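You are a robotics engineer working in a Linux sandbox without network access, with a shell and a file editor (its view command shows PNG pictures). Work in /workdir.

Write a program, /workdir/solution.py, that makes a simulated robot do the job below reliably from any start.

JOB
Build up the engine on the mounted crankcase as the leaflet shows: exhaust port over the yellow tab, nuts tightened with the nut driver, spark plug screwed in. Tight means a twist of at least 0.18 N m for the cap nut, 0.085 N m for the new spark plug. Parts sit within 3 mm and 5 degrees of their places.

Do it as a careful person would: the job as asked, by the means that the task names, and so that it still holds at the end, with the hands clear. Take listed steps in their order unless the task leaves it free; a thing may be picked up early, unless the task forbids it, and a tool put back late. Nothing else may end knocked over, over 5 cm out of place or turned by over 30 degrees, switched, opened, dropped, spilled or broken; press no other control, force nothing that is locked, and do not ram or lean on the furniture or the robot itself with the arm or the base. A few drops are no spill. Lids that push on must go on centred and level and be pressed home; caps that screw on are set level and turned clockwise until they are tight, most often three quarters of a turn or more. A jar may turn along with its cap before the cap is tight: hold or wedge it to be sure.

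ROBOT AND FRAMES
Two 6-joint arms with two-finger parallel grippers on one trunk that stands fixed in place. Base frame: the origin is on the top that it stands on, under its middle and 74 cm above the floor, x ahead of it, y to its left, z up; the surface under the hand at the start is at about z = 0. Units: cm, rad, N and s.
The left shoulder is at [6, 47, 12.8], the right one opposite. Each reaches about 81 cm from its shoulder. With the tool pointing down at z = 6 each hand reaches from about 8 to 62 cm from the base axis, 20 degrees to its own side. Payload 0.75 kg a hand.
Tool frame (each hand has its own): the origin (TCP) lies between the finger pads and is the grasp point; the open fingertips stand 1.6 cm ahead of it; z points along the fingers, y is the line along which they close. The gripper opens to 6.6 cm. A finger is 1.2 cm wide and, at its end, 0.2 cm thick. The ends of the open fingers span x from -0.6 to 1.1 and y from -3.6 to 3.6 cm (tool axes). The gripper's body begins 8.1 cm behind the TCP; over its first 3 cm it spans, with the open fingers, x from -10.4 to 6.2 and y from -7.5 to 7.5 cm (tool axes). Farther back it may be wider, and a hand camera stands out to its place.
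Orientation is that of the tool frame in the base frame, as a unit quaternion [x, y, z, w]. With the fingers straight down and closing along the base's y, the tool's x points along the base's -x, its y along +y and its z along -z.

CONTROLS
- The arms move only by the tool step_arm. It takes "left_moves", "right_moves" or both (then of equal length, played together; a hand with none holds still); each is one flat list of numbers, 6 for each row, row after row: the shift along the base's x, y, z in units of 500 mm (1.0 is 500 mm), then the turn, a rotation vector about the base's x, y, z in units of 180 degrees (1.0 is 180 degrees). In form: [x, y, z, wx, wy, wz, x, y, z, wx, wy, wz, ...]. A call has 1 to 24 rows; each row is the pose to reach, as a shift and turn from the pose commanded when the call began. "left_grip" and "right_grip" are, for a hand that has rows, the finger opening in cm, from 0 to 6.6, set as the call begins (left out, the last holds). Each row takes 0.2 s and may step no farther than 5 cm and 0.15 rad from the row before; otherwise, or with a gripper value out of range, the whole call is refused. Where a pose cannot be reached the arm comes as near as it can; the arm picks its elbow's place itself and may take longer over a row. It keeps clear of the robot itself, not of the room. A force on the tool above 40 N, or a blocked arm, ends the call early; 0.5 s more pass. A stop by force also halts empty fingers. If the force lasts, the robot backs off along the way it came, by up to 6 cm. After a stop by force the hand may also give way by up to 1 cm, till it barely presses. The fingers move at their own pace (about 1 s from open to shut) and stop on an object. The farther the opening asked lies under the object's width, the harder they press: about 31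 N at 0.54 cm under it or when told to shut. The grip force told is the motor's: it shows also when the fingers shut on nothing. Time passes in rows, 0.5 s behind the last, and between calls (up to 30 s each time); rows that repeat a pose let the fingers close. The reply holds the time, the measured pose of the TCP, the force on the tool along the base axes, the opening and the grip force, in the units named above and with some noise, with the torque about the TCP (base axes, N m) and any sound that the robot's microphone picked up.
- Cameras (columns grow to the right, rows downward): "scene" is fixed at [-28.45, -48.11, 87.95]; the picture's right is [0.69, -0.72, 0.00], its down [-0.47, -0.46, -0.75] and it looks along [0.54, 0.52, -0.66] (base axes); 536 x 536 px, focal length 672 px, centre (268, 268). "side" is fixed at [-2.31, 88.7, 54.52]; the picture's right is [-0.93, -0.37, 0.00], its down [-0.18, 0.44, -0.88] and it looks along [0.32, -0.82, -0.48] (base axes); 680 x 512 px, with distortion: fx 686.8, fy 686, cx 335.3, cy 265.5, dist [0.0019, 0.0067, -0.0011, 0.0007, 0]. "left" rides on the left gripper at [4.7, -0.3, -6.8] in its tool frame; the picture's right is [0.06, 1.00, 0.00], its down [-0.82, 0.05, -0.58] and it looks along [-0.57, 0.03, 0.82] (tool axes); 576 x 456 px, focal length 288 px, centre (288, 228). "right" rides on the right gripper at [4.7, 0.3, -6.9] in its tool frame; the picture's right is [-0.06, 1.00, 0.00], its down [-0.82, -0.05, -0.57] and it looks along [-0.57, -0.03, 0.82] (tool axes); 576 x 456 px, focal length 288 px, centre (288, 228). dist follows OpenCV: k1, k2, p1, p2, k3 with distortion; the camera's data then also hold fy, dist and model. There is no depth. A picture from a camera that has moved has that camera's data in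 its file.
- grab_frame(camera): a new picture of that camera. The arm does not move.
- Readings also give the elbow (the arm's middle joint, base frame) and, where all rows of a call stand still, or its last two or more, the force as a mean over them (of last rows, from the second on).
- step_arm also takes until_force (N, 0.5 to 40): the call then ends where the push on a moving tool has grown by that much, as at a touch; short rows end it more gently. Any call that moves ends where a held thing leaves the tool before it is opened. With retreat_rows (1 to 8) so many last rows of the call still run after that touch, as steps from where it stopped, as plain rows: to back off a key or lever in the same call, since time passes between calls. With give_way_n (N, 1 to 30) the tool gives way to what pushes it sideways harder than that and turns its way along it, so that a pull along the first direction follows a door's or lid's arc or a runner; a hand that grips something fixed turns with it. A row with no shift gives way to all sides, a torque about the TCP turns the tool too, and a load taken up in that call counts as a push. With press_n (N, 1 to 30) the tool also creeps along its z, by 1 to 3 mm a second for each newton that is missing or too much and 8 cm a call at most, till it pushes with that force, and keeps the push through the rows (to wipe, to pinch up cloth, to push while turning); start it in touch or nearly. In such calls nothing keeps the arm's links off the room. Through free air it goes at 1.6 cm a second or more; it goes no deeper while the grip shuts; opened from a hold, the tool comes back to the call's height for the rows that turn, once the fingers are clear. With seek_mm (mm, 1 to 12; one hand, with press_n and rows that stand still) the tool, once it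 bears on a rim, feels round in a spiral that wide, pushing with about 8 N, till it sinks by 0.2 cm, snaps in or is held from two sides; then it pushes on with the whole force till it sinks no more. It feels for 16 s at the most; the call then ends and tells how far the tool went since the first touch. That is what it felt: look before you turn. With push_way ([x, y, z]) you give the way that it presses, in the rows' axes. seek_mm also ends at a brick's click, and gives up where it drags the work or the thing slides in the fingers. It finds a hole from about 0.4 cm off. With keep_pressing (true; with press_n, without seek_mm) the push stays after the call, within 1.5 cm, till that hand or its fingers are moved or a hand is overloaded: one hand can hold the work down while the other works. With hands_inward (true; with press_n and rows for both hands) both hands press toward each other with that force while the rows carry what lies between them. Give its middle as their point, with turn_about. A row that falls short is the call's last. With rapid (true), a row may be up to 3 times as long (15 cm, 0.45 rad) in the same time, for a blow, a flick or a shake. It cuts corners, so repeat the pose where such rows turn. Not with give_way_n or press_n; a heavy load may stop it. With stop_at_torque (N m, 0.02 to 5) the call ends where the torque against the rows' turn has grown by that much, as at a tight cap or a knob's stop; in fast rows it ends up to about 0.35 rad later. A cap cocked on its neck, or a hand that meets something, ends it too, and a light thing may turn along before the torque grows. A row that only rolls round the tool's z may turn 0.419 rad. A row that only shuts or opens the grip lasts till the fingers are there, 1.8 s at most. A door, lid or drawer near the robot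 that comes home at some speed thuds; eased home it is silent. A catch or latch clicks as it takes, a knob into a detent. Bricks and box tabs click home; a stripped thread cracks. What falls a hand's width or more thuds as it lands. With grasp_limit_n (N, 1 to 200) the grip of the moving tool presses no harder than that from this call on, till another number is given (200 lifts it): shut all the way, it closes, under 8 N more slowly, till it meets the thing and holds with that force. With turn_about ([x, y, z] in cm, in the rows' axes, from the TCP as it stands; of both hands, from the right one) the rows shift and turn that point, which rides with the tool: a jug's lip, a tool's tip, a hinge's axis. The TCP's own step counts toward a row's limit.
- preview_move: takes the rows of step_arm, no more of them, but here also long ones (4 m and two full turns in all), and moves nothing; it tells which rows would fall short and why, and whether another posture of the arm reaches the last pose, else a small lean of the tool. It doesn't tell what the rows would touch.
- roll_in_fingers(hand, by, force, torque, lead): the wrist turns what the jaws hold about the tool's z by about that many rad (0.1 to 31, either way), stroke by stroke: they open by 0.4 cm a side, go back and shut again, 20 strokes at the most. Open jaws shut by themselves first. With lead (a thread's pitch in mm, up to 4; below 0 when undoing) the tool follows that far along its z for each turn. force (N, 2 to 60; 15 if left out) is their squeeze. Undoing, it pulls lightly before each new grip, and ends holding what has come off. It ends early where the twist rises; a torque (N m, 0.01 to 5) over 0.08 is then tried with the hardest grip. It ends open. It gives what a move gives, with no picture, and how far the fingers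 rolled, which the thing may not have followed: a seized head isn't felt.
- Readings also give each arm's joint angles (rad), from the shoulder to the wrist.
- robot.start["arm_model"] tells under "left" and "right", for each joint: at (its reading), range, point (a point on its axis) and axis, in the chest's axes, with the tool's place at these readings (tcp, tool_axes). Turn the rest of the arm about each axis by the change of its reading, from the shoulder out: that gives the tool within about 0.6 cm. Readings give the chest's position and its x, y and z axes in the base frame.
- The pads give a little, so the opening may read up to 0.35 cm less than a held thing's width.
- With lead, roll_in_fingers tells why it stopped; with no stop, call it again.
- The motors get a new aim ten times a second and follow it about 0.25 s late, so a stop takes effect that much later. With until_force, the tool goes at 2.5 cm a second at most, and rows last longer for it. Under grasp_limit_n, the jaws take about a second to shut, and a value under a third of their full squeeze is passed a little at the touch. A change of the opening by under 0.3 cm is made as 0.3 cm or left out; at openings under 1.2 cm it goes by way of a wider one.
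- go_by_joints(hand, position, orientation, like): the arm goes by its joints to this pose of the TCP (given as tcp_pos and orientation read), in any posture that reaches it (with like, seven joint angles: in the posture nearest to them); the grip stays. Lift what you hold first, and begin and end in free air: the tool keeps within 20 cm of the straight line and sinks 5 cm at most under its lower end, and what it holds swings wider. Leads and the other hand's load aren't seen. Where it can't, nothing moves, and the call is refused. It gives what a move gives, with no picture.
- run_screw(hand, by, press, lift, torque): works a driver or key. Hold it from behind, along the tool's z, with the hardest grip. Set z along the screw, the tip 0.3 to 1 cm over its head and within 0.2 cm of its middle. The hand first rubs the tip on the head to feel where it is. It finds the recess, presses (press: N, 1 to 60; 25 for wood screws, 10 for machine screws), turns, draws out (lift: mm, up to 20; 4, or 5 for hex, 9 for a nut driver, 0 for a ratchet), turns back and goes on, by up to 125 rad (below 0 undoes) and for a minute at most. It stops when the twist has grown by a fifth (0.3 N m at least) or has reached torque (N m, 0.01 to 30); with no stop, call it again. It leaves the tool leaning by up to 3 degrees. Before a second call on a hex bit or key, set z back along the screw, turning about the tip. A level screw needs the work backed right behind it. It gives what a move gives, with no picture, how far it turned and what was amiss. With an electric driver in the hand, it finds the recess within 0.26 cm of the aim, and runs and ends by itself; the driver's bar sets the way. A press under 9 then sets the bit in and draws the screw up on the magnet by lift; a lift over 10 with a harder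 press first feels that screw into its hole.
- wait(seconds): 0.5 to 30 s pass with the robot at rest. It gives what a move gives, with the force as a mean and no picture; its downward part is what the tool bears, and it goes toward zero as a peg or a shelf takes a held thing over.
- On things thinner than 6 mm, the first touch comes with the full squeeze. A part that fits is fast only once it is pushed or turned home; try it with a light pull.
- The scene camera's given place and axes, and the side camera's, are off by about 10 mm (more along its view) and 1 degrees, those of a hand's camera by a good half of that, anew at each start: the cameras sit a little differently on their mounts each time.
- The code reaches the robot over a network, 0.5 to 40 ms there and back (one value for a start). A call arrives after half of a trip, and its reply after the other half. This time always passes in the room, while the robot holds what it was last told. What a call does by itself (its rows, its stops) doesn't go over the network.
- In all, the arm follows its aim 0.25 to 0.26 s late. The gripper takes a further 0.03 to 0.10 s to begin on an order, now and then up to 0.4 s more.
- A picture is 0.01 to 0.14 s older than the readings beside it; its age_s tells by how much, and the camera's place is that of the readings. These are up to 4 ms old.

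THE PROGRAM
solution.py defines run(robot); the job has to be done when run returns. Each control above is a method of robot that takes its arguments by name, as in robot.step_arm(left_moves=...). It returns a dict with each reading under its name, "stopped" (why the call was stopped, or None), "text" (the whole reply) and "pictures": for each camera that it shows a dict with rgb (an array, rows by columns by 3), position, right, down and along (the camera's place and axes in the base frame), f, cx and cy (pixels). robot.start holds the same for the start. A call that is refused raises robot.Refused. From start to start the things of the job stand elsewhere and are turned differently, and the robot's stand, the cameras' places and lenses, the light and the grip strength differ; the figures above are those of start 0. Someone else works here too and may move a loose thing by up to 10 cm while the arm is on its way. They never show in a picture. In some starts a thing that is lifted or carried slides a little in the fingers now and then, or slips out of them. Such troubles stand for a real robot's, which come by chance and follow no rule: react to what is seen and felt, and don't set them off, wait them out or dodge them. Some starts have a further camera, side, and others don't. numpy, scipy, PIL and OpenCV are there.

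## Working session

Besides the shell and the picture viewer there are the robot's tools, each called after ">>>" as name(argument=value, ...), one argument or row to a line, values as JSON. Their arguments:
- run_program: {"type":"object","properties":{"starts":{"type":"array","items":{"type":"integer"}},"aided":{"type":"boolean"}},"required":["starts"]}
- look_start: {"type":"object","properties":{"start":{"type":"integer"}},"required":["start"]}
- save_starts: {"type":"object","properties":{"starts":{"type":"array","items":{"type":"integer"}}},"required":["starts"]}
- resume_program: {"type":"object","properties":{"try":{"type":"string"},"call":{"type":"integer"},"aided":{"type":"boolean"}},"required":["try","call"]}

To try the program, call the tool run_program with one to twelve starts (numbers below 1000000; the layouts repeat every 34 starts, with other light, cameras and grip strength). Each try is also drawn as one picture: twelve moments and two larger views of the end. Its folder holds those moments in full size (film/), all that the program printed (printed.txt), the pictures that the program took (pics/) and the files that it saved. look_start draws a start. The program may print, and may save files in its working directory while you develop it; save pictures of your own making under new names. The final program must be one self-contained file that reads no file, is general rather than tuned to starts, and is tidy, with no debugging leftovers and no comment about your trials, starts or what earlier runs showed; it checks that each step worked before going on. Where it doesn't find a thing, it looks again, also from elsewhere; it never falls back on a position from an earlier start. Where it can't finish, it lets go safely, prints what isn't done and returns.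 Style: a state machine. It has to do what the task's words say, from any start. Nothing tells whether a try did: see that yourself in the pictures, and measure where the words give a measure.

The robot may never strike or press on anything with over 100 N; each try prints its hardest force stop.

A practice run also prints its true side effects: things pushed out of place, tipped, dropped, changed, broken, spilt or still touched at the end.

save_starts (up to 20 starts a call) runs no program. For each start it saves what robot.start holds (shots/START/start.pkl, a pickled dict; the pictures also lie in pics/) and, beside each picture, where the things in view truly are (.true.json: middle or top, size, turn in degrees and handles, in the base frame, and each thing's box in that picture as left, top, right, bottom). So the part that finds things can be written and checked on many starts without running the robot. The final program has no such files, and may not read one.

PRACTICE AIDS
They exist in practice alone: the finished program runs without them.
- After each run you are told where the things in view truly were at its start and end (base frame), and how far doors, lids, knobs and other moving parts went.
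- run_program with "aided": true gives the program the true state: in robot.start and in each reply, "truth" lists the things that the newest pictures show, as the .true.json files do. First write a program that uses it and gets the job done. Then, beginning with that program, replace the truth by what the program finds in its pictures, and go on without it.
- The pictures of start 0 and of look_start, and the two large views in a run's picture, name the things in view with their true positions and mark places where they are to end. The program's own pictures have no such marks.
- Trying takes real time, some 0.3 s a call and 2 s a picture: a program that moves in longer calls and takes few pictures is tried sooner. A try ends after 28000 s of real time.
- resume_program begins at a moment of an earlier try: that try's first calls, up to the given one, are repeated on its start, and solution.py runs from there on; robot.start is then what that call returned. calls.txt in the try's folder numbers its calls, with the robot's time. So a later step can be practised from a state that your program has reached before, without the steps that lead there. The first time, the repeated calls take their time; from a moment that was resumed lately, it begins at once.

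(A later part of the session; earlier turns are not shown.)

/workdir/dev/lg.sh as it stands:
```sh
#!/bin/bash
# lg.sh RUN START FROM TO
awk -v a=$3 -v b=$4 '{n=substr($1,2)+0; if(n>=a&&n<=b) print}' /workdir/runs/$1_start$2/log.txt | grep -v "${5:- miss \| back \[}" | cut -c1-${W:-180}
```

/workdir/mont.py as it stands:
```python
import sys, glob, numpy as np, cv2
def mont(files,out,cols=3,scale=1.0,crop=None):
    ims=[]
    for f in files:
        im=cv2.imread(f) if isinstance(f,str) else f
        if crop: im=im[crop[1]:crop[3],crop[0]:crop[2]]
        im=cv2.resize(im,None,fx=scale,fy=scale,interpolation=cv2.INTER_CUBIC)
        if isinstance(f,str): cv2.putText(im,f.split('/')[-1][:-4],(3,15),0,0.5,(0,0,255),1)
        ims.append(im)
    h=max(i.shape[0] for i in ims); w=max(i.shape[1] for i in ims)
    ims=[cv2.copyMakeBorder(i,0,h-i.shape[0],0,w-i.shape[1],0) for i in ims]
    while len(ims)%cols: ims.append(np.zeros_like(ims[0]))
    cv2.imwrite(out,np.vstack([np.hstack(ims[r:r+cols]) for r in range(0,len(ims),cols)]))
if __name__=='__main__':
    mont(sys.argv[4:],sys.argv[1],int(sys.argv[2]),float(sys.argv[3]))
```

```bash
cd /workdir; cat dev/rv.py dev/fake.py dev/v3.py dev/data.py; ls dev runs; nproc
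```

```text
"""views and jobs of finished runs, under the current code"""
import sys,pickle,types,time,json,glob,re,os
sys.path[:0]=['/workdir','/workdir/dev']
import numpy as np, cv2, build
from mont import mont
np.set_printoptions(suppress=True,linewidth=220,precision=2)
E=types.ModuleType('eng'); sys.modules['eng']=E; open('/workdir/dev/eng.py','w').write(build.source()); exec(compile(build.source(),'/workdir/dev/eng.py','exec'),E.__dict__); E.trace=lambda *a:None
globals().update({k:v for k,v in E.__dict__.items() if not k.startswith('__')})
class U(pickle.Unpickler):
    def find_class(s,m,n):
        if m=='eng' and n in('Grip','Step','Grasp','Plan'): return type('G',(tuple,),{'__new__':lambda c,*a:tuple.__new__(c,a)})
        if m=='eng' and not hasattr(E,n): return type('B',(),{})
        return super().find_class(m,n)
def snap(run,k):
    job,n,state=U(open(f'/workdir/runs/{run}/snap_{k}.pkl','rb')).load()
    old=job.scene; fresh=E.Scene()
    for a,b in zip(old.things,fresh.things): b.pose=a.pose
    job.scene=job.hands.scene=fresh; job.n=n
    return job
def grabs(run): return [int(l.split()[0]) for l in open(f'/workdir/runs/{run}/calls.txt') if 'grab_frame' in l]
def pic(run,n):
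    f=sorted((f for f in glob.glob(f'/workdir/runs/{run}/pics/*.png') if '/000_' not in f),key=lambda f:int(f.split('/')[-1].split('_')[0]))[grabs(run).index(n)]; side=f.split('_')[-1][:-4]
    p=json.load(open(f[:-4]+'.json')); p['rgb']=cv2.imread(f)[...,::-1]; return side,p
def view(job,run,n,width=6.6):
    side,p=pic(run,n); arm=job.hands.arms[side=='right']; arm.width=width
    return E.View(arm,p)
def log(run):
    for l in open(f'/workdir/runs/{run}/log.txt'):
        m=re.match(r'\[(\d+) (\d+)s\] (.*)',l)
        if m: yield int(m[1]),m[3]
def nums(s): return [float(x) for x in re.findall(r'-?\d+\.?\d*(?:e-?\d+)?',s)]
def draw(view,shape,pose,size=300,half=None,reach=2,dots=True):
    pts,n,off,con=match_outline(view,shape,pose,reach)
    uv=view.project(pts); c=(uv.min(0)+uv.max(0))/2 if len(uv) else view.project(pose.p)
    half=half or ((uv.max(0)-uv.min(0)).max()*.6 if len(uv) else 50); scale=size/2/half
    M=np.array([[scale,0,scale*(half-c[0])],[0,scale,scale*(half-c[1])]])
    im=cv2.warpAffine(view.rgb[...,::-1],M,(size,size),flags=cv2.INTER_CUBIC)
    for p,o,k in zip(uv@M[:,:2].T+M[:,2],off,con):
        if dots: cv2.circle(im,tuple(int(x) for x in np.round(p*8)),8,(0,255,0) if abs(o)<1.2 and k>10 else (0,0,255),-1,cv2.LINE_AA,3)
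    return im
def moves(run):
    f=open(f'/workdir/runs/{run}/moves.pkl','rb'); out=[]
    while True:
        try: out.append(pickle.load(f))
        except EOFError: return out
"""kinematic mock of the robot, to shake out the code paths"""
from v3 import *
class Refused(Exception): pass
class Fake:
    Refused=Refused
    def __init__(s,arms):
        s.A={a.side:a for a in arms}; s.t=0; s.n=0; s.w={'left':6.6,'right':6.6}; s.job=None; s.strokes=0; s.M=0
        s.aim={k:Pose((30,47*(1 if k=='left' else -1),32),pointing_down(0)) for k in s.A}; s.q={k:a.ideal_joints(s.aim[k]) for k,a in s.A.items()}; s.start=s.reply(); s.start['pictures']={k:s.pic(k) for k in s.A}; s.low=99
    def pic(s,k):
        c=s.A[k].ideal_pose(s.q[k])@s.A[k].mount
        return dict(rgb=np.zeros((456,576,3),np.uint8),position=c.p,right=c.R[:,0],down=c.R[:,1],along=c.R[:,2])
    def reply(s,stop=None):
        o=dict(stopped=stop,text='',time=s.t)
        for k,a in s.A.items():
            q=s.q[k]; o.update({k+'_joint angles':np.insert(q,2,0),k+'_tcp_pos':a.ideal_pose(q).p,k+'_width':s.w[k],k+'_moment':[0,0,s.M],k+'_wrist_force':[0,0,0]})
        return o
    def goto(s,k,aim):
        a=s.A[k]; want=a.ideal_joints(aim); lo,hi=a.lag_band(s.q[k]); s.q[k]=np.clip(s.q[k],want-hi,want-lo); s.aim[k]=aim
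        if np.any(want<JOINT_LOW-.12) or np.any(want>JOINT_HIGH+.12) or norm(a.ideal_pose(want).p-aim.p)>.05: print('   out of reach',k,want,s.job.steps and s.job.step.words)
    def grab_frame(s,camera): s.t+=.3; return dict(pictures={camera:s.pic(camera)})
    def go_by_joints(s,hand,position,orientation,like): s.goto(hand,Pose(position,Rotation.from_quat(orientation).as_matrix())); s.t+=1; return s.reply()
    def step_arm(s,**a):
        k='left' if 'left_moves' in a else 'right'; rows=np.reshape(a[k+'_moves'],(-1,6))*vec(50,50,50,np.pi,np.pi,np.pi); base=last=s.aim[k]; m=3 if a.get('rapid') else 1; s.n+=1
        assert 1<=len(rows)<=24
        if k+'_grip' in a: s.w[k]=a[k+'_grip'] or s.want-.05; s.M=0 if a[k+'_grip'] else s.M
        if a.get('grasp_limit_n')==200 and a.get(k+'_grip')==0: s.M=.5
        for i,r in enumerate(rows):
            p=base.moved(r[:3],r[3:]); d=last.to(p); last=p; s.t+=.2
            if norm(d[:3])>5*m or norm(d[3:])>.15*m: raise Refused('row too long')
            if norm(s.A[k].ideal_joints(p)-s.A[k].ideal_joints(s.aim[k]))>.7: print('   jump',s.job.steps and s.job.step.words,s.A[k].ideal_joints(p),s.A[k].ideal_joints(s.aim[k]))
            s.goto(k,p)
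            if 'stop_at_torque' in a and i>3 and s.turn(d[5]): return s.reply('torque')
        s.t+=.5; return s.reply()
    def turn(s,a):
        s.strokes-=a
        if s.strokes>36: s.strokes=0; return True
def go(run,verbose=False):
    sc,arms=build_scene(run)
    for a in arms: a.friction=FRICTION_LAG.copy(); a.bias=np.zeros(3)
    rob=Fake(arms); job=rob.job=Job(rob); H=job.hands
    for a,b in zip(H.arms,arms): a.calibration=b.calibration; a.mount=b.mount
    for a,b in zip(job.scene.things,sc.things): a.pose=b.pose
    H.engine_error={'left':Pose(),'right':Pose()}
    op=Thing.opening
    def opening(s,g): rob.want=g.width; return op(s,g)
    Thing.opening=opening
    tk=Hands.take
    def take(s,th,arm,g): rob.want=g.width; return tk(s,th,arm,g)
    saved=(E.fit_outline,Scene.locate,Scene.tint,E.hollow_end,Hands.resists_pull)
    E.fit_outline=lambda v,s,p,*a:Fit(p,.8,100); Scene.locate=lambda s,th,c,n=3:Fit(th.pose,.8,100); Scene.tint=lambda *a:1; E.hollow_end=lambda *a:1; Hands.resists_pull=lambda s:True
    L=[]; E.trace=(lambda *a:print('%.0f'%rob.t,*a)) if verbose else (lambda *a:L.append(a))
    E.print=lambda *a:print('  ',*a) if not a[0].startswith('Done') else None
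    t0=time.time(); job.run(job.find); print(run,'sim %.0f calls %d cpu %.0f'%(rob.t,rob.n,time.time()-t0),flush=True)
    E.fit_outline,Scene.locate,Scene.tint,E.hollow_end,Hands.resists_pull=saved; Thing.opening=op
if __name__=='__main__':
    for run in RUNS[int(sys.argv[1]):int(sys.argv[2])]: go(run,len(sys.argv)>3)
from data import *
def build_scene(run):
    n=int(run.split('t')[-1]); old=U(open(f'scene_{run}.pkl','rb')).load(); sc=Scene()
    for a,b in zip(sc.things,old.things): a.pose=b.pose
    job=load(run,'close' if run in RUNS[:15] else 'survey')
    for th,L in getattr(job,'close',{}).items():
        if th.name!='cap nut' or not L: continue
        nut=min(sc.nuts,key=lambda n:norm(n.pose.p-th.pose.p)); lead=nut.pose.p; r=nut.rests; nut.rests=[r[round(th.truth['tilt']/90)]]
        f=sc.locate(nut,Chart(L,lead[:2]-2.2,lead[:2]+2.2,.05),2); nut.rests=r
        if f: nut.pose=f.pose
    return sc,job.arms
def show(name,sc,arms,th,pl,lift):
    t0=time.time(); P=Planner(sc,arms,th); p=P.transfer(th.pose,pl,lift); tag=''
    if not p: p=P.relay(th.pose,pl,lift); tag='RELAY '
    if not p: return f'{name} NONE {time.time()-t0:.0f}s'
    a=th.pose@p.grasp.tool; b=p.seat@p.grasp.tool; ang=lambda t:np.sign(t.R[2,0]+1e-3)*np.arccos(-t.R[2,2])/DEG
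    return f'{name} {tag}{p.arm.side[0]} {p.cost:.1f} {ang(a):.0f}>{ang(b):.0f} g{p.grasp.cost:.1f} {time.time()-t0:.0f}s'
if __name__=='__main__':
  for run in RUNS[int(sys.argv[1]):int(sys.argv[2])]:
    sc,arms=build_scene(run); out=[]; c=sc.crankcase
    for th,z,k in((sc.gaskets[0],DECK+.45,4),(sc.barrel,BARREL_SEAT,1),(sc.gaskets[1],HEAD_SEAT+.3,4),(sc.head,HEAD_SEAT,4)):
        pl=Place(c,seats_round(z*Z,k),STUD_TOP-z); out.append(show(th.name[:6],sc,arms,th,pl,2)); th.pose=pl.seats()[0]
    for nut,s in zip(sc.nuts,STUDS):
        pl=Place(c,seats_round(np.r_[s,STUD_TOP-.25],24),.3,60*DEG); out.append(show('N'+'ULD'[round(nut.pose.tilt/1.57)],sc,arms,nut,pl,2)); nut.pose=pl.seats()[0]
    for nut in sc.nuts:
        pl=Place(nut,seats_round(0*Z,6),1.45,60*DEG); out.append(show('D',sc,arms,sc.driver,pl,3.5)); sc.driver.pose=pl.seats()[0]
        s=Planner(sc,arms,sc.driver).strokes(sc.driver.pose.raised(-.65)); out[-1]+=f' [{s[0].side[0]} {s[2]/DEG:.0f} {np.arccos(-s[1].R[2,2])/DEG:.0f}]'; nut.pose=nut.pose.raised(-.65); sc.driver.pose=sc.driver.pose.raised(-.65)
    pl=Place(sc.stand,seats_round(STAND_FLOOR*Z,6),2.4); out.append(show('back',sc,arms,sc.driver,pl,2.6)); sc.driver.pose=pl.seats()[0]
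    pl=Place(sc.head,seats_round((HEAD-.25)*Z,24),.3,60*DEG); out.append(show('P',sc,arms,sc.plug,pl,2))
    s=Planner(sc,arms,sc.plug).strokes(pl.seats()[0].raised(-.85)); out[-1]+=f' [{s[0].side[0]} {s[2]/DEG:.0f} {np.arccos(-s[1].R[2,2])/DEG:.0f}]'
    print(run[9:],*out,sep=' | ',flush=True)
"""old snapshots under the current code"""
import sys,pickle,types,time,json,glob,io
sys.path[:0]=['/workdir','/workdir/dev']
import numpy as np, cv2, build
from mont import mont
from harness import true_things
np.set_printoptions(suppress=True,linewidth=220,precision=2)
E=types.ModuleType('eng'); sys.modules['eng']=E; open('/workdir/dev/eng.py','w').write(build.source()); exec(compile(build.source(),'/workdir/dev/eng.py','exec'),E.__dict__); E.trace=lambda *a:None
globals().update({k:v for k,v in E.__dict__.items() if not k.startswith('__')})
class Blank: pass
class U(pickle.Unpickler):
    def find_class(s,m,n):
        if m=='eng' and (n in('Thing','Part','Job','Shape','Outline') or not hasattr(E,n)): return Blank
        if m=='eng' and n=='Grip': return type('G',(tuple,),{'__new__':lambda c,*a:tuple.__new__(c,a)})
        return super().find_class(m,n)
def load(run,name='close'): return U(open(f'/workdir/runs/{run}/snap_{name}.pkl','rb')).load()[0]
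RUNS=[f'016_start{n}' for n in(2,4,8,11,14,23,25,26,27,30,31,32)]+['011_start1','011_start10','011_start13','011_start22','010_start0']
def truth(n):
    T={}
    for t in true_things(n):
        p=upright(np.r_[t['centre'][:2],t['foot_top_z'][0]],t['yaw']*DEG); nm=t['name']
        key={'green base gasket':'base gasket','finned cylinder barrel':'barrel','copper head gasket':'head gasket','cylinder head':'head','new spark plug':'spark plug','teal nut driver':'nut driver','nut driver stand':'stand','engine leaflet':'leaflet'}.get(nm,nm)
        if key=='barrel': p=p@upright((0,.55,0),np.pi/2)
        T.setdefault(key,[]).append(p)
    T['crankcase']=[upright(np.r_[pickle.load(open('/workdir/dev/crank.pkl','rb'))[n%34],0])]
    return T
def draw(view,shape,pose,size=300,half=None,reach=2):
    pts,n,off,con=match_outline(view,shape,pose,reach)
    uv=view.project(pts); c=(uv.min(0)+uv.max(0))/2 if len(uv) else view.project(pose.p)
    half=half or ((uv.max(0)-uv.min(0)).max()*.6 if len(uv) else 50); scale=size/2/half
    M=np.array([[scale,0,scale*(half-c[0])],[0,scale,scale*(half-c[1])]])
    im=cv2.warpAffine(view.rgb[...,::-1],M,(size,size),flags=cv2.INTER_CUBIC)
    for p,o,k in zip(uv@M[:,:2].T+M[:,2],off,con):
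        cv2.circle(im,tuple(int(x) for x in np.round(p*8)),8,(0,255,0) if abs(o)<1.2 and k>10 else (0,0,255),-1,cv2.LINE_AA,3)
    return im
dev:
__pycache__
ba.py
ba2.py
crank.pkl
data.py
ed.py
eng.py
f_things_old.txt
fake.py
fitarm.py
found_010_start0.pkl
found_011_start1.pkl
found_011_start10.pkl
found_011_start13.pkl
found_011_start22.pkl
found_016_start11.pkl
found_016_start14.pkl
found_016_start2.pkl
found_016_start23.pkl
found_016_start25.pkl
found_016_start26.pkl
found_016_start27.pkl
found_016_start30.pkl
found_016_start31.pkl
found_016_start32.pkl
found_016_start4.pkl
found_016_start8.pkl
fr2.py
fr3.py
harness.py
k_job_old.txt
kin.py
lg.sh
m1.py
m2.py
o1.txt
o2.txt
off.py
pba.py
plot.py
rect.py
rv.py
scene_010_start0.pkl
scene_011_start1.pkl
scene_011_start10.pkl
scene_011_start13.pkl
scene_011_start22.pkl
scene_016_start11.pkl
scene_016_start14.pkl
scene_016_start2.pkl
scene_016_start23.pkl
scene_016_start25.pkl
scene_016_start26.pkl
scene_016_start27.pkl
scene_016_start30.pkl
scene_016_start31.pkl
scene_016_start32.pkl
scene_016_start4.pkl
scene_016_start8.pkl
sf.py
src_017
src_old
t1.py
t10.py
t11.py
t12.py
t13.py
t14.py
t15.py
t16.py
t17.py
t18.py
t19.py
t2.py
t20.py
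t21.py
t22.py
t23.py
t24.py
t25.py
t26.py
t27.py
t28.py
t29.py
t3.py
t30.py
t31.py
t32.py
t33.py
t34.py
t35.py
t4.py
t5.py
t6.py
t7.py
t8.py
t9.py
u1.py
u10.py
u11.py
u12.py
u13.py
u14.py
u15.py
u2.py
u3.py
u4.py
u5.py
u6.py
u7.py
u8.py
u9.py
v0.py
v1.py
v2.py
v3.py
v4.py
v5.py
w1.py
w2.py
w3.py
w4.py
w5.py
w6.py
w7.py
w8.py
x1.py
x2.py
x3.py
y1.py

runs:
003_start3
004_start0
005_start0
005_start12
005_start3
005_start7
006_start0
007_start0
008_start0
009_start0
009_start5
010_start0
010_start1
010_start22
011_start1
011_start10
011_start13
011_start22
012_start10
013_start10
014_start10
015_start10
016_start11
016_start14
016_start2
016_start23
016_start25
016_start26
016_start27
016_start30
016_start31
016_start32
016_start4
016_start8
017_start0
017_start1
017_start10
017_start11
017_start13
017_start2
017_start22
017_start23
017_start26
017_start31
017_start5
017_start8
2
```

```bash
cd /workdir; for s in 0 1 2 5 8 10 11 13 22 23 26 31; do echo "== $s"; awk '/== put start/{f=1} /== (take|find|decide|search|screw|check)/{f=0} /== put (tighten|put|screw|fit)/{f=0} f&&/probe|entered|pulled|sought|TROUBLE/' runs/017_start$s/log.txt | sed 's/  */ /g' | cut -c1-100 | paste - - - | cut -c1-250; done
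```

```text
== 0
[223 374s] probe [-0.06 -0.03 0.21] asked -0.3 [ 8.3 -15.1 8.4]	[224 376s] entered [-0.03 -0.04 0.18] [ -0.32 -0.51 -44.97] [ 5. -11.7 4.6]	[225 377s] pulled 0.09 [ -1.5 9. -20. ] 1.4
[258 427s] probe [-0.03 0.12 0.07] asked -0.3 [11.1 20.6 6. ]	[259 429s] entered [0.09 0.06 0.06] [ 0.39 0.02 -44.92] [ -3.4 -11. -0.1]	[260 431s] pulled 0.008 [ -7. -23.1 -11.5] 1.23
[290 469s] probe [-0.06 0.06 0.14] asked -0.3 [ 7.4 17.1 6. ]	[291 472s] entered [-0. 0.05 0.14] [ 0.35 -0.02 -44.86] [ -5.8 -17.3 -2.9]	[292 473s] pulled 0.008 [ -3.8 -15.5 -11.6] 1.23
[320 513s] probe [ 0.01 -0.01 0.15] asked -0.3 [ 9. -15.3 7.8]	[321 515s] entered [ 0. -0.06 0.16] [ -0.23 -0.48 -44.78] [ 2.5 -0.4 12.6]	[322 517s] pulled 0.008 [-10. 16.3 -13.9] 1.23
== 1
[228 384s] probe [-0.05 0. 0.19] asked -0.3 [ 8.4 19.2 9.5]	[229 387s] entered [0.03 0.03 0.19] [ 0.48 0.25 -45.13] [ -9.6 -17.9 -5.2]	[230 388s] pulled 0.001 [-10.6 -22.8 -15.5] 1.25
[249 417s] TROUBLE the cap nut 2 can't be put in its place as it is held	[252 419s] TROUBLE the cap nut 2 can't be put in its place as it is held	[285 461s] probe [0.04 0.07 0.21] asked -0.3 [11. 19.3 7.9]
[286 464s] entered [0.07 0.04 0.18] [ 0.28 0.11 -45.1 ] [ 3.3 9.6 14.8]	[287 465s] pulled 0.011 [ -7.7 -20.4 -13.1] 1.25	[328 522s] probe [-0.01 -0.05 0.21] asked -0.3 [0.5 0.4 2.9]
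[329 524s] entered [-0. -0.04 0.17] [ 0.8 -0.06 -45.05] [6.3 8.8 3.1]	[330 526s] pulled 0.124 [ -0.9 2.9 -20.7] 1.4	[360 569s] probe [-0.01 -0.03 0.2 ] asked -0.3 [ 2.4 -0.2 14.5]
[361 571s] entered [-0.02 -0.04 0.19] [ -0.58 -0.3 -44.96] [-10.5 10.9 -3.1]	[362 573s] pulled 0.015 [-13.2 13.8 -14.7] 1.4	
== 2
[223 358s] probe [0.07 0.12 0.24] asked -0.3 [ 3.9 6.7 18.2]	[224 360s] entered [0.04 0.15 0.2 ] [ 1.02 0.01 -44.76] [ 7.7 16.2 6. ]	[225 362s] pulled 0.328 [ -5.2 -7.5 -20.7] 1.23
== 5
[263 423s] probe [-0.07 0.04 0.17] asked -0.3 [ 3.2 -14.6 7.1]	[264 426s] entered [-0.07 -0. 0.16] [ -0.44 -0.2 -44.89] [ 5.2 -14.3 6. ]	[265 427s] pulled -0.002 [ -3.3 15.1 -12.6] 1.26
[292 470s] probe [-0.09 0.03 0.4 ] asked -0.3 [ 5. 14.6 7.4]	[293 472s] entered [-0.06 -0.03 0.42] [ 0.58 0.12 -44.82] [ -3.6 -10.9 2.4]	[294 473s] pulled -0.003 [ -4. -16.6 -14.1] 1.26
[325 515s] probe [-0.01 -0.07 0.13] asked -0.3 [ 1.5 -9.9 12. ]	[326 518s] entered [-0.01 -0.08 0.11] [ -0.32 -0.26 -45.04] [ 3.4 -8.5 13. ]	[327 519s] pulled 0.009 [ -2.9 11.2 -16.6] 1.26
[353 555s] probe [-0.14 0.01 0.12] asked -0.3 [ 5. 13.9 6.4]	[354 557s] entered [-0.13 0. 0.1 ] [ 0.2 0.22 -44.95] [ -7.5 -15.2 -2.4]	[355 558s] pulled 0.002 [ -8.2 -16. -14. ] 1.41
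== 8
[213 352s] TROUBLE the cap nut 1 can't be put in its place as it is held	[216 354s] TROUBLE the cap nut 1 can't be put in its place as it is held	[251 403s] probe [-0.1 0. 0.23] asked -0.3 [ 2.4 18.8 8.4]
[252 405s] entered [-0.11 0.03 0.19] [ 0.78 0.26 -44.72] [ 0.6 14.1 2.7]	[253 407s] pulled 0.007 [ -4.3 -19.4 -13.5] 1.24	[286 453s] probe [-0.04 0.06 0.15] asked -0.3 [-0.1 0.7 18.1]
[287 456s] entered [-0.06 0.01 0.13] [ -0.37 -0.19 -45.01] [-3.6 10.9 1.4]	[288 457s] pulled 0.024 [ -4. 5.8 -22.3] 1.24	[333 524s] probe [-0.07 -0.01 0.31] asked -0.3 [ 3. 18.5 6.7]
[334 526s] entered [-0.06 0.02 0.27] [ 0.38 0.33 -44.61] [ -2.8 -19.2 -2.2]	[335 527s] pulled 0.009 [ -1.4 -20.1 -12.8] 1.41	[359 562s] probe [0.05 0.08 0.15] asked -0.3 [ 6.5 -14.9 7.3]
[360 565s] entered [-0.01 -0.01 0.18] [ -0.5 -0.16 -44.98] [-4.2 13. 0.2]	[361 566s] pulled 0.711 [-5. 16.7 -7. ] 1.24	[367 572s] probe [0.07 0.02 0.11] asked -0.3 [ 7. -13.7 10.9]
[368 574s] entered [ 0.04 -0.01 0.07] [ -0.57 -0.44 -44.83] [-5. 15.2 -2.1]	[369 576s] pulled -0.004 [ -6.6 20.9 -16.3] 1.24	
== 10
[222 357s] probe [0.05 0.06 0.18] asked -0.3 [ 9.6 13.9 6.5]	[223 359s] entered [0.06 0.07 0.15] [ 0.75 -0.21 -45.02] [ 7.9 12.4 5.6]	[224 361s] pulled 0.681 [ -6.3 -7.1 -22.9] 1.23
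[235 372s] probe [-0.05 0.01 1.09] asked -0.3 [ 6.4 8.9 27.2]	[236 374s] entered [0. 0.13 1.09] [ 2.04 -0.2 -45.14] [ 9.4 10.7 13.1]	[237 375s] pulled 0.848 [-6.5 -6.9 -6. ] 1.18
[248 386s] probe [0.09 0.05 1.11] asked -0.3 [ 7.8 9.8 25.3]	[250 404s] sought [0.52 0.3 1.01]	[251 406s] entered [ 0.55 -0.08 0.97] [ 1.08 -0.21 -44.69] [ 7.1 2.9 12.4]
[252 407s] pulled 0.044 [-10.8 -11.1 -21.1] 1.18		
== 11
[239 393s] probe [-0.05 0.03 0.08] asked -0.3 [6.1 8.2 5.7]	[240 396s] entered [-0.05 0.03 0.04] [ 0.43 0.03 -44.86] [-4.7 -6.2 3.7]	[241 397s] pulled 0.006 [ -8.9 -12.1 -13.8] 1.25
[274 450s] probe [0. 0.01 0.23] asked -0.3 [ 0.3 1.5 -0.2]	[275 452s] entered [-0. -0.04 0.21] [ 0.35 -0.2 -45.04] [ -8.1 -14. 0.5]	[276 454s] pulled 0.016 [ -9.4 -18.6 -12. ] 1.25
[302 491s] probe [-0.04 -0.06 0.21] asked -0.3 [ 2.7 5.9 17.5]	[303 494s] entered [-0.09 -0.11 0.2 ] [ 0.22 -0.04 -44.91] [4.2 9.7 6.1]	[304 495s] pulled 0.17 [ -7.1 -9.9 -21.6] 1.26
[336 545s] probe [-0.03 0.05 0.13] asked -0.3 [-2.3 -2.7 9.6]	[337 547s] entered [-0.06 0.02 0.14] [ 0.46 0.05 -45. ] [7.8 3. 2.4]	[338 548s] pulled 0.038 [ -0.1 4.7 -17.5] 1.25
== 13
[223 357s] probe [-0.03 0.02 0.22] asked -0.3 [ 2.3 3.2 10.1]	[224 359s] entered [-0.04 0.03 0.19] [ 1.01 -0.1 -44.91] [ 7.8 12.8 7.6]	[225 360s] pulled 0.038 [ -7. -9.1 -26.7] 1.39
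[253 398s] probe [-0.03 0.03 0.18] asked -0.3 [ 7. 12.1 0.9]	[254 400s] entered [-0.06 0.05 0.14] [ 0.8 -0.12 -44.81] [11.6 19.6 8.7]	[255 402s] pulled 0.019 [-12.2 -15.2 -14.1] 1.22
[290 449s] probe [0.09 0.01 0.26] asked -0.3 [-2.1 -3.7 -7.9]	[290 449s] TROUBLE the hand was stopped at the place of the cap nut 3	[302 459s] probe [-0.05 -0.01 0.22] asked -0.3 [ 2.8 7.9 19.9]
[303 461s] entered [-0.09 -0.01 0.18] [ 0.44 -0.01 -44.78] [ -8.4 -12.7 -1.2]	[304 462s] pulled 0.008 [ -9.1 -15.1 -12.9] 1.22	[333 506s] probe [-0.05 0.14 0.18] asked -0.3 [ 9.6 12.9 6.6]
[334 508s] entered [-0.07 0.17 0.14] [ 0.48 -0.25 -44.83] [-5.8 -7.3 1.3]	[335 510s] pulled 0.009 [ -9.4 -12.5 -12.7] 1.22	
== 22
[229 383s] probe [ 0.1 -0.01 0.29] asked -0.3 [ 3.8 12.1 6.6]	[230 386s] entered [ 0.14 -0.03 0.25] [ 0.67 0.02 -44.93] [ 4.9 7.6 10.5]	[231 387s] pulled 0.078 [ -3.5 -9.1 -24.3] 1.25
[256 420s] probe [ 0.07 -0.08 0.16] asked -0.3 [ 7.3 14.4 7.7]	[257 423s] entered [ 0.07 -0.08 0.14] [ 0.69 -0.29 -44.88] [ 2.2 2.8 -2.4]	[258 424s] pulled 0.001 [ -4.2 -14.9 -14. ] 1.25
[284 460s] probe [ 0.13 -0. 0.19] asked -0.3 [ 5.4 18.4 6.6]	[285 463s] entered [0.12 0.03 0.16] [ 0.66 0.19 -45.02] [ -3.9 -12.3 0.8]	[286 464s] pulled -0.0 [ -4.7 -14.9 -13.9] 1.25
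[316 507s] probe [0.07 0.07 0.16] asked -0.3 [ 7.9 10.3 8.6]	[317 509s] entered [0.08 0.07 0.16] [ 0.71 0.11 -44.83] [6.4 9.2 4.7]	[318 510s] pulled 0.111 [ -2.5 5. -24.4] 1.25
== 23
[247 412s] probe [0.05 0.02 0.13] asked -0.3 [ 9.3 17.3 6. ]	[248 414s] entered [0.05 0.03 0.12] [ 0.69 -0.12 -44.92] [-0.3 -0.1 1.3]	[249 416s] pulled 0.009 [ -8.9 -19.4 -13.7] 1.22
[275 451s] probe [0.05 0.05 0.17] asked -0.3 [11.7 18.5 9.2]	[276 454s] entered [0.04 0.05 0.17] [ 0.63 0.14 -44.6 ] [ -8.6 -16.8 -5.5]	[277 455s] pulled 0.011 [ -9.7 -18.3 -13.3] 1.22
[305 489s] probe [-0.14 -0.09 0.95] asked -0.3 [ 3.5 -5.6 17.7]	[306 491s] entered [-0.23 0.02 0.94] [ -1.13 -0.88 -45.05] [-9.5 13.3 4.7]	[307 492s] pulled 0.011 [-10.6 15.6 -14.5] 1.19
== 26
== 31
[230 364s] probe [-0.03 0.1 0.18] asked -0.3 [ 3.3 20.5 8.2]	[231 366s] entered [-0.03 0.07 0.16] [ 0.62 0.06 -44.92] [ 0. 9. 13.7]	[232 368s] pulled 0.006 [ -3.5 -21.1 -14.7] 1.25
[258 403s] probe [-0.06 -0.05 0.18] asked -0.3 [ 2.6 11.1 -0.7]	[259 406s] entered [-0.14 -0.01 0.12] [ 0.42 0.18 -44.57] [ -2.7 -17.8 -3.8]	[260 407s] pulled 0.004 [ -2.7 -18.9 -12.8] 1.25
[285 440s] probe [-0.06 -0.01 0.21] asked -0.3 [ 3.4 18. 6.7]	[286 442s] entered [-0. -0.03 0.21] [ 0.21 0.01 -44.85] [-0.5 5.5 15.5]	[287 444s] pulled 0.016 [ -1.4 -21.8 -12.9] 1.25
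```

```bash
cd /workdir; grep -H "TROUBLE\|== search" runs/017_start*/log.txt | sed 's/runs.017_start//; s/.log.txt//' | cut -c1-120 | awk '{printf "%s\n",$0}' | head -120; W=200 dev/lg.sh 017 8 667 900 | grep -v "stroke\|anchor" | cut -c1-170 | head -60
```

```text
0:[167 288s] TROUBLE the head is not where it was
0:[172 296s] == search fit the head
0:[338 538s] TROUBLE the nut driver can't be put in its place as it is held
0:[341 540s] TROUBLE the nut driver can't be put in its place as it is held
0:[491 806s] TROUBLE the nut driver is not where it was
0:[497 814s] == search tighten cap nut 2
0:[503 825s] TROUBLE the left arm was stopped on its way
0:[505 826s] == search tighten cap nut 2
0:[545 893s] TROUBLE the nut driver is nowhere to be seen
0:[547 894s] == search tighten cap nut 2
0:[588 962s] TROUBLE the nut driver is nowhere to be seen
0:[608 990s] TROUBLE the left arm was stopped on its way
0:[612 993s] TROUBLE the left arm was stopped on its way
0:[616 996s] TROUBLE the left arm was stopped on its way
0:[620 999s] TROUBLE the left arm was stopped on its way
0:[623 1002s] TROUBLE the left arm was stopped on its way
0:[626 1005s] TROUBLE the left arm was stopped on its way
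1:[249 417s] TROUBLE the cap nut 2 can't be put in its place as it is held
1:[252 419s] TROUBLE the cap nut 2 can't be put in its place as it is held
10:[265 423s] TROUBLE the fingers did not close on the cap nut 1 as they should
10:[280 447s] TROUBLE the fingers did not close on the cap nut 1 as they should
10:[295 470s] TROUBLE the fingers did not close on the cap nut 1 as they should
10:[310 493s] TROUBLE the fingers did not close on the cap nut 1 as they should
11:[659 1246s] == search put the driver back
11:[709 1332s] TROUBLE the nut driver is nowhere to be seen
11:[711 1334s] == search put the driver back
11:[752 1405s] TROUBLE the nut driver is nowhere to be seen
11:[754 1406s] == search put the driver back
11:[795 1477s] TROUBLE the nut driver is nowhere to be seen
13:[152 260s] TROUBLE the left arm has no clear way
13:[290 449s] TROUBLE the hand was stopped at the place of the cap nut 3
13:[652 1208s] == search put the driver back
13:[693 1275s] TROUBLE the nut driver is nowhere to be seen
13:[695 1276s] == search put the driver back
13:[738 1347s] TROUBLE the nut driver is nowhere to be seen
13:[740 1349s] == search put the driver back
13:[783 1420s] TROUBLE the nut driver is nowhere to be seen
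13:[785 1422s] == search put the driver back
13:[828 1494s] TROUBLE the nut driver is nowhere to be seen
13:[836 1507s] == search screw in the spark plug
2:[239 384s] TROUBLE the cap nut 1 did not come up
2:[241 386s] == search start cap nut 1
2:[325 529s] TROUBLE the cap nut 1 is nowhere to be seen
2:[327 530s] == search start cap nut 1
2:[391 641s] TROUBLE the cap nut 1 is nowhere to be seen
2:[393 643s] == search start cap nut 1
2:[452 744s] TROUBLE the cap nut 1 is nowhere to be seen
2:[484 797s] TROUBLE the hand was stopped at the place of the spark plug
2:[488 801s] TROUBLE the left arm was stopped on its way
2:[490 802s] == search screw in the spark plug
2:[491 805s] TROUBLE the left arm was stopped on its way
2:[493 806s] == search screw in the spark plug
2:[598 987s] TROUBLE the spark plug does not go into its place
22:[541 937s] == search tighten cap nut 3
22:[595 1030s] TROUBLE the nut driver is nowhere to be seen
22:[597 1031s] == search tighten cap nut 3
22:[636 1097s] TROUBLE the nut driver is nowhere to be seen
22:[638 1099s] == search tighten cap nut 3
22:[677 1164s] TROUBLE the nut driver is nowhere to be seen
22:[679 1165s] == search tighten cap nut 3
22:[718 1230s] TROUBLE the nut driver is nowhere to be seen
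23:[206 343s] == search start cap nut 1
23:[218 367s] TROUBLE the right arm has no clear way
23:[318 511s] TROUBLE the cap nut 2 did not come up
23:[320 512s] == search start cap nut 2
23:[364 587s] TROUBLE no hand can take the cap nut 2 as it lies
23:[376 630s] TROUBLE no hand can take the cap nut 2 as it lies
26:[81 172s] TROUBLE the base gasket can't be put in its place as it is held
26:[84 173s] TROUBLE the base gasket can't be put in its place as it is held
26:[87 175s] TROUBLE there is no place to set down the base gasket
26:[90 177s] TROUBLE the base gasket can't be put in its place as it is held
26:[92 178s] TROUBLE there is no place to set down the base gasket
26:[94 180s] TROUBLE there is no place to set down the base gasket
31:[200 312s] == search start cap nut 1
31:[300 466s] TROUBLE the cap nut 3 did not come up
31:[302 468s] == search start cap nut 3
31:[331 521s] TROUBLE the cap nut 3 is not where it was
31:[341 533s] == search start cap nut 3
31:[410 663s] TROUBLE the left arm was stopped on its way
31:[413 665s] TROUBLE the left arm was stopped on its way
8:[213 352s] TROUBLE the cap nut 1 can't be put in its place as it is held
8:[216 354s] TROUBLE the cap nut 1 can't be put in its place as it is held
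8:[305 486s] TROUBLE the right hand met something on its way down
[667 1240s]    truth [28.0, -37.9, 8.5] [1.6, 15.4] yaw 81.0 tilt 0 mine [ 27.56 -38.     8.53]
[667 1240s] confirm nut driver 0.697 221.041 tint 0.763 [-0.06  0.02 -0.08] [-0.01 -0.09 -0.46]
[667 1240s] == decide put the driver back
[667 1240s] off seat [ 0.02 -0.14  0.08] [-1.34  0.72  0.11]
[667 1240s] == advance put the driver back
[667 1240s] SNAP 13 call 667 real 3194
[667 1240s] == find screw in the spark plug
[671 1249s]    truth [30.8, 8.7, 1.0] [0.0, 1.9] yaw -33.0 tilt 90 mine [30.32  8.56  0.97]
[674 1254s]    truth [30.8, 8.7, 1.0] [0.0, 1.9] yaw -33.0 tilt 90 mine [30.32  8.56  0.97]
[674 1254s] located spark plug 0.896 0.545
[674 1254s] == decide screw in the spark plug
[674 1254s] off seat [ 15.46   4.19 -16.85] [ 76.6  -47.3   -2.64]
[674 1254s] == take screw in the spark plug
[674 1254s] plan left 2.219 2.2 0.3 tilts 15.01 75.0 True
[677 1258s]    truth [30.8, 8.7, 1.0] [0.0, 1.9] yaw -33.0 tilt 90 mine [30.33  8.73  0.97]
[677 1258s] confirm spark plug 0.741 197.057 tint 0.45 [-0.14 -0.2   0.02] [-0.75  0.38  0.01]
[683 1265s] gripped 2.06 2.2 [ 0.   -0.02  0.15]
[685 1266s]    truth [30.7, 8.8, 2.8] [1.8, 3.7] yaw -33.0 tilt 90 mine [30.09  8.62  2.88]
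[685 1266s] in hand [ 0.   -0.02 -0.  ] [0.01 0.48 0.34] 0.691 149.328 2.06
[685 1266s] == put screw in the spark plug
[689 1273s]    truth [16.9, 6.8, 22.7] [19.8, 25.7] yaw -16.0 tilt 2 mine [16.35  6.8  22.86]
[689 1273s] in hand [ 0.04 -0.01  0.01] [0.02 0.96 0.05] 0.668 143.527 2.06
[689 1273s] head [-0.02 -0.08 -0.  ] -0.775 0.691 99.487
[692 1276s] probe [ 0.02  0.03 -0.34] asked -0.3 [-1.4  2.4  5.5]
[693 1279s] entered [ 0.07  0.02 -0.35] [  0.11  -0.22 -44.86] [-6.1  6.  -0.1]
[694 1280s] pulled 0.027 [ -1.2  -2.2 -15. ] 2.06
[696 1283s] released [ 0.07  0.04 -0.31] [-0.01  0.02  0.02]
[698 1285s]    truth [17.0, 7.0, 20.2] [17.3, 23.1] yaw -60.0 tilt 0 mine [16.47  6.89 20.34]
[698 1285s] confirm spark plug 0.75 195.064 tint 0.247 [-0.13 -0.12 -0.33] [-0.05 -0.49  1.29]
[698 1285s] == decide screw in the spark plug
[698 1285s] off seat [-0.08 -0.13 -0.65] [ 0.17 -0.72  0.54]
[698 1285s] == screw screw in the spark plug
[701 1291s]    truth [17.0, 7.0, 20.2] [17.3, 23.1] yaw -60.0 tilt 0 mine [16.32  6.76 20.01]
[701 1291s] confirm spark plug 0.765 168.982 tint 0.105 [0.08 0.09 0.03] [-0.5   0.65  0.24]
[701 1291s] standing [-0.   -0.07  0.21] 0.334 left 310.0 0.0
[714 1337s]   > step_arm {'grasp_limit_n': 12, 'stop_at_torque': 0.051000000000000004, 'rapid': True, 'left_grip': 0.0} | stopped in row 11 (left hand): the torque grew b
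[719 1342s] tighten 0 lag 0.767 M 0.1 0.1 1.78 [-0.09  0.05  0.09] [-2.1  2.7  3.8]
[720 1343s] tighten 1 lag 0.467 M 0.14 0.1 1.78 [-0.07  0.04  0.08] [-3.6  9.5  0.4]
[721 1344s] tighten 2 lag 0.677 M 0.15 0.1 1.78 [-0.07  0.05  0.08] [-6.  16.3  0.1]
[726 1351s]    truth [17.0, 7.0, 19.8] [16.9, 22.7] yaw -5.0 tilt 0 mine [16.44  6.91 19.82]
[726 1351s] confirm spark plug 0.855 188.849 tint 0.09 [-0.03 -0.07  0.28] [ 0.2  -0.29 -0.85]
[726 1351s] == decide screw in the spark plug
[726 1351s] off seat [-0.03 -0.07 -0.56] [ 0.21 -0.28 -6.04]
[726 1351s] == advance screw in the spark plug
[726 1351s] SNAP 14 call 726 real 3598
[726 1351s] == finish []
[727 1354s] == report []
[727 1354s] TIME UP
```

```bash
cd /workdir; W=170 dev/lg.sh 017 11 590 660 | grep -v "anchor" | cut -c1-150; echo; W=170 dev/lg.sh 017 13 604 650 | grep -v "anchor" | cut -c1-150
```

```text
[591 1120s]    truth [47.9, -48.5, 12.8] [5.9, 19.7] yaw 152.0 tilt 1 mine [ 47.92 -48.52  12.7 ]
[591 1120s] in hand [-0.04  0.07 -0.02] [-0.39 -0.23  0.27] 0.647 58.866 2.54
[591 1120s] confirm driver stand 0.735 47.067 tint 0.0 [0.12 0.13 0.01] [-0.03  0.02  0.3 ]
[598 1127s] probe [0.13 0.04 2.42] asked 1.75 [ 1.4 -1.8 13.3]
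[598 1127s] entered [0.13 0.04 2.42] [0.09 0.1  0.11] [ 1.4 -1.8 13.3]
[599 1127s]    truth [48.0, -48.5, 10.9] [4.0, 17.8] yaw 152.0 tilt 1 mine [ 48.14 -48.55  10.82]
[599 1127s] in hand [0.11 0.03 0.  ] [0.09 0.56 0.14] 0.73 70.095 2.54
[601 1128s]    truth [47.8, -48.6, 12.6] [5.7, 19.6] yaw 152.0 tilt 2 mine [ 47.92 -48.57  12.59]
[601 1128s] in hand [-0.01 -0.03 -0.01] [ 0.17 -0.07 -0.06] 0.717 75.279 2.54
[601 1128s] confirm driver stand 0.724 45.629 tint 0.0 [ 0.   -0.    0.01] [-0.01  0.01  0.01]
[613 1140s] probe [ 0.15 -0.04  2.37] asked 1.75 [ 7.9 -1.3 16.4]
[613 1140s] entered [ 0.15 -0.04  2.37] [-0.03 -0.67  0.1 ] [ 7.9 -1.3 16.4]
[614 1140s]    truth [47.8, -48.8, 10.9] [3.9, 17.8] yaw 152.0 tilt 1 mine [ 47.94 -48.75  10.77]
[614 1140s] in hand [ 0.09 -0.02 -0.  ] [ 0.27  0.51 -0.04] 0.678 68.511 2.54
[616 1142s]    truth [47.8, -48.6, 12.6] [5.7, 19.5] yaw 152.0 tilt 2 mine [ 47.87 -48.55  12.52]
[616 1142s] in hand [0.01 0.01 0.01] [-0.04  0.07 -0.05] 0.733 74.081 2.54
[616 1142s] confirm driver stand 0.748 47.127 tint 0.0 [-0. -0.  0.] [-0.06 -0.   -0.01]
[623 1149s] probe [ 0.22 -0.01  2.4 ] asked 1.75 [ 4.5 -1.2 18.3]
[624 1166s]   > step_arm {'press_n': 7, 'push_way': [0, 0, -1], 'seek_mm': 4} | None | the right tool went since the first touch: [0.54, -0.02, -0.47]
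[625 1166s] sought [ 0.71 -0.02  1.97]
[625 1166s] entered [ 0.71 -0.02  1.97] [ 0.06 -0.38  0.32] [-1.5 -0.2 -0.9]
[626 1166s]    truth [48.4, -48.8, 10.9] [4.0, 17.9] yaw 152.0 tilt 3 mine [ 48.53 -48.73  10.37]
[626 1166s] in hand [ 0.18  0.04 -0.22] [ 0.32  0.35 -1.59] 0.611 61.133 2.54
[628 1168s]    truth [47.6, -48.9, 13.0] [6.0, 20.0] yaw 151.0 tilt 3 mine [ 47.7  -48.77  12.63]
[628 1168s] in hand [-0.05  0.04 -0.1 ] [-0.39 -0.5   1.06] 0.597 57.938 2.54
[628 1168s] confirm driver stand 0.726 47.164 tint 0.0 [ 0.02 -0.   -0.  ] [ 0.03 -0.02 -0.1 ]
[639 1179s] probe [ 0.12 -0.15  2.27] asked 1.75 [ 1.9 -1.3 10. ]
[640 1196s]   > step_arm {'press_n': 7, 'push_way': [0, 0, -1], 'seek_mm': 4} | None | the right tool went since the first touch: [0.42, 0.35, -0.72]
[641 1197s] sought [0.6  0.21 1.55]
[641 1197s] entered [0.6  0.21 1.55] [-0.2  -0.81  0.57] [ 1.5 -0.6  1. ]
[642 1197s]    truth [48.3, -48.7, 10.8] [3.8, 17.9] yaw 151.0 tilt 7 mine [ 48.4  -48.49   9.94]
[642 1197s] in hand [ 0.76 -0.22 -0.03] [ 1.26  5.56 -0.5 ] 0.584 76.496 2.54
[645 1214s]   > step_arm {'press_n': 8, 'push_way': [0, 0, -1], 'seek_mm': 3} | stopped in row 2 (right hand): it sank and bears again, or is held fro
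[646 1215s] pressed [ 0.77 -0.83  0.47]
[650 1235s]   > step_arm {'press_n': 8, 'push_way': [0, 0, -1], 'seek_mm': 3} | stopped in row 2 (right hand): it sank and bears again, or is held fro
[651 1236s] pressed [ 0.58 -0.46 -0.31]
[654 1239s] released [-0.26  0.16 -0.17] [-0.17  0.23  0.06]
[656 1242s]    truth [48.4, -49.2, 9.7] [2.8, 16.6] yaw 152.0 tilt 28 mine [ 47.87 -48.71   8.4 ]
[656 1242s] confirm nut driver 0.208 59.373 tint 1.0 [ 0.18 -0.04 -0.14] [-0.08  1.23  7.38]
[656 1242s] == find put the driver back
[659 1246s]    truth [48.4, -49.2, 9.7] [2.8, 16.6] yaw 152.0 tilt 28 mine [ 47.87 -48.71   8.4 ]
[659 1246s] confirm nut driver 0.149 58.43 tint 0.403 [ 0.13  0.63 -0.01] [ 0.14 -0.04 -2.6 ]
[659 1246s] == search put the driver back

[606 1136s]    truth [32.5, -55.9, 12.8] [5.9, 19.7] yaw 7.0 tilt 1 mine [ 32.63 -55.54  12.95]
[606 1136s] in hand [-0.21 -0.13  0.13] [ 0.86 -0.22  0.28] 0.913 83.121 2.52
[606 1136s] confirm driver stand 0.75 45.0 tint 0.731 [-0.05  0.01  0.01] [-0.01 -0.01  0.27]
[616 1145s] probe [0.15 0.2  2.27] asked 1.75 [ 0.7 -0.3 21.6]
[616 1145s] entered [0.15 0.2  2.27] [ 0.44 -0.12 -0.32] [ 0.7 -0.3 21.6]
[617 1145s]    truth [32.7, -55.5, 10.9] [3.9, 17.9] yaw 7.0 tilt 3 mine [ 32.75 -55.27  10.77]
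[617 1145s] in hand [-0.36 -0.04 -0.14] [ 0.2  -2.86  0.75] 0.948 68.288 2.52
[619 1147s]    truth [32.6, -55.7, 12.8] [5.8, 19.8] yaw 7.0 tilt 3 mine [ 32.55 -55.49  12.74]
[619 1147s] in hand [ 0.01 -0.06 -0.  ] [ 0.33 -0.02 -0.09] 0.847 61.017 2.52
[619 1147s] confirm driver stand 0.759 44.0 tint 0.728 [-0.    0.01  0.01] [ 0.01 -0.05  0.01]
[623 1152s] probe [0.18 0.17 2.28] asked 1.75 [ 0.2 -0.6 24.4]
[623 1152s] entered [0.18 0.17 2.28] [ 0.43 -0.2  -0.2 ] [ 0.2 -0.6 24.4]
[624 1152s]    truth [32.8, -55.5, 10.9] [3.9, 17.8] yaw 7.0 tilt 2 mine [ 32.8  -55.3   10.78]
[624 1152s] in hand [ 0.2  -0.01  0.03] [ 0.03 -0.04  0.52] 0.95 76.0 2.52
[626 1153s]    truth [32.7, -55.7, 12.9] [5.9, 19.9] yaw 7.0 tilt 2 mine [ 32.75 -55.24  12.83]
[626 1153s] in hand [ 0.06 -0.    0.02] [-0.04  0.21  0.15] 0.95 76.0 2.52
[626 1153s] confirm driver stand 0.679 38.0 tint 0.735 [ 0.02 -0.02  0.  ] [-0.   -0.01  0.12]
[634 1161s] probe [ 0.1  -0.01  2.28] asked 1.75 [-0.2 -1.9 23.1]
[635 1178s]   > step_arm {'press_n': 7, 'push_way': [0, 0, -1], 'seek_mm': 4} | None | the right tool went since the first touch: [-0.56, -0.3, -0.28]
[636 1179s] sought [-0.39 -0.29  2.04]
[636 1179s] entered [-0.39 -0.29  2.04] [ 0.16 -0.58  0.07] [-1.   2.  -1.5]
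[637 1179s]    truth [32.1, -56.2, 10.9] [4.0, 17.8] yaw 9.0 tilt 1 mine [ 32.21 -55.76  10.53]
[637 1179s] in hand [-0.08 -0.13 -0.04] [ 0.78  1.02 -1.34] 0.841 69.767 2.52
[640 1192s]   > step_arm {'press_n': 8, 'push_way': [0, 0, -1], 'seek_mm': 3} | stopped in row 2 (right hand): it sank and bears again, or is held fro
[641 1193s] pressed [0.75 0.94 0.58]
[647 1200s] released [-1.48 -0.43 -0.98] [-1.11 -0.29 -1.04]
[649 1203s]    truth [44.7, -55.4, 1.3] [0.0, 2.6] yaw 157.0 tilt 90 mine [ 32.66 -55.43   8.49]
[649 1203s] confirm nut driver 0.321 74.213 tint -0.902 [-0.23 -0.38 -0.29] [-0.25  1.88  4.13]
[649 1203s] == find put the driver back
```

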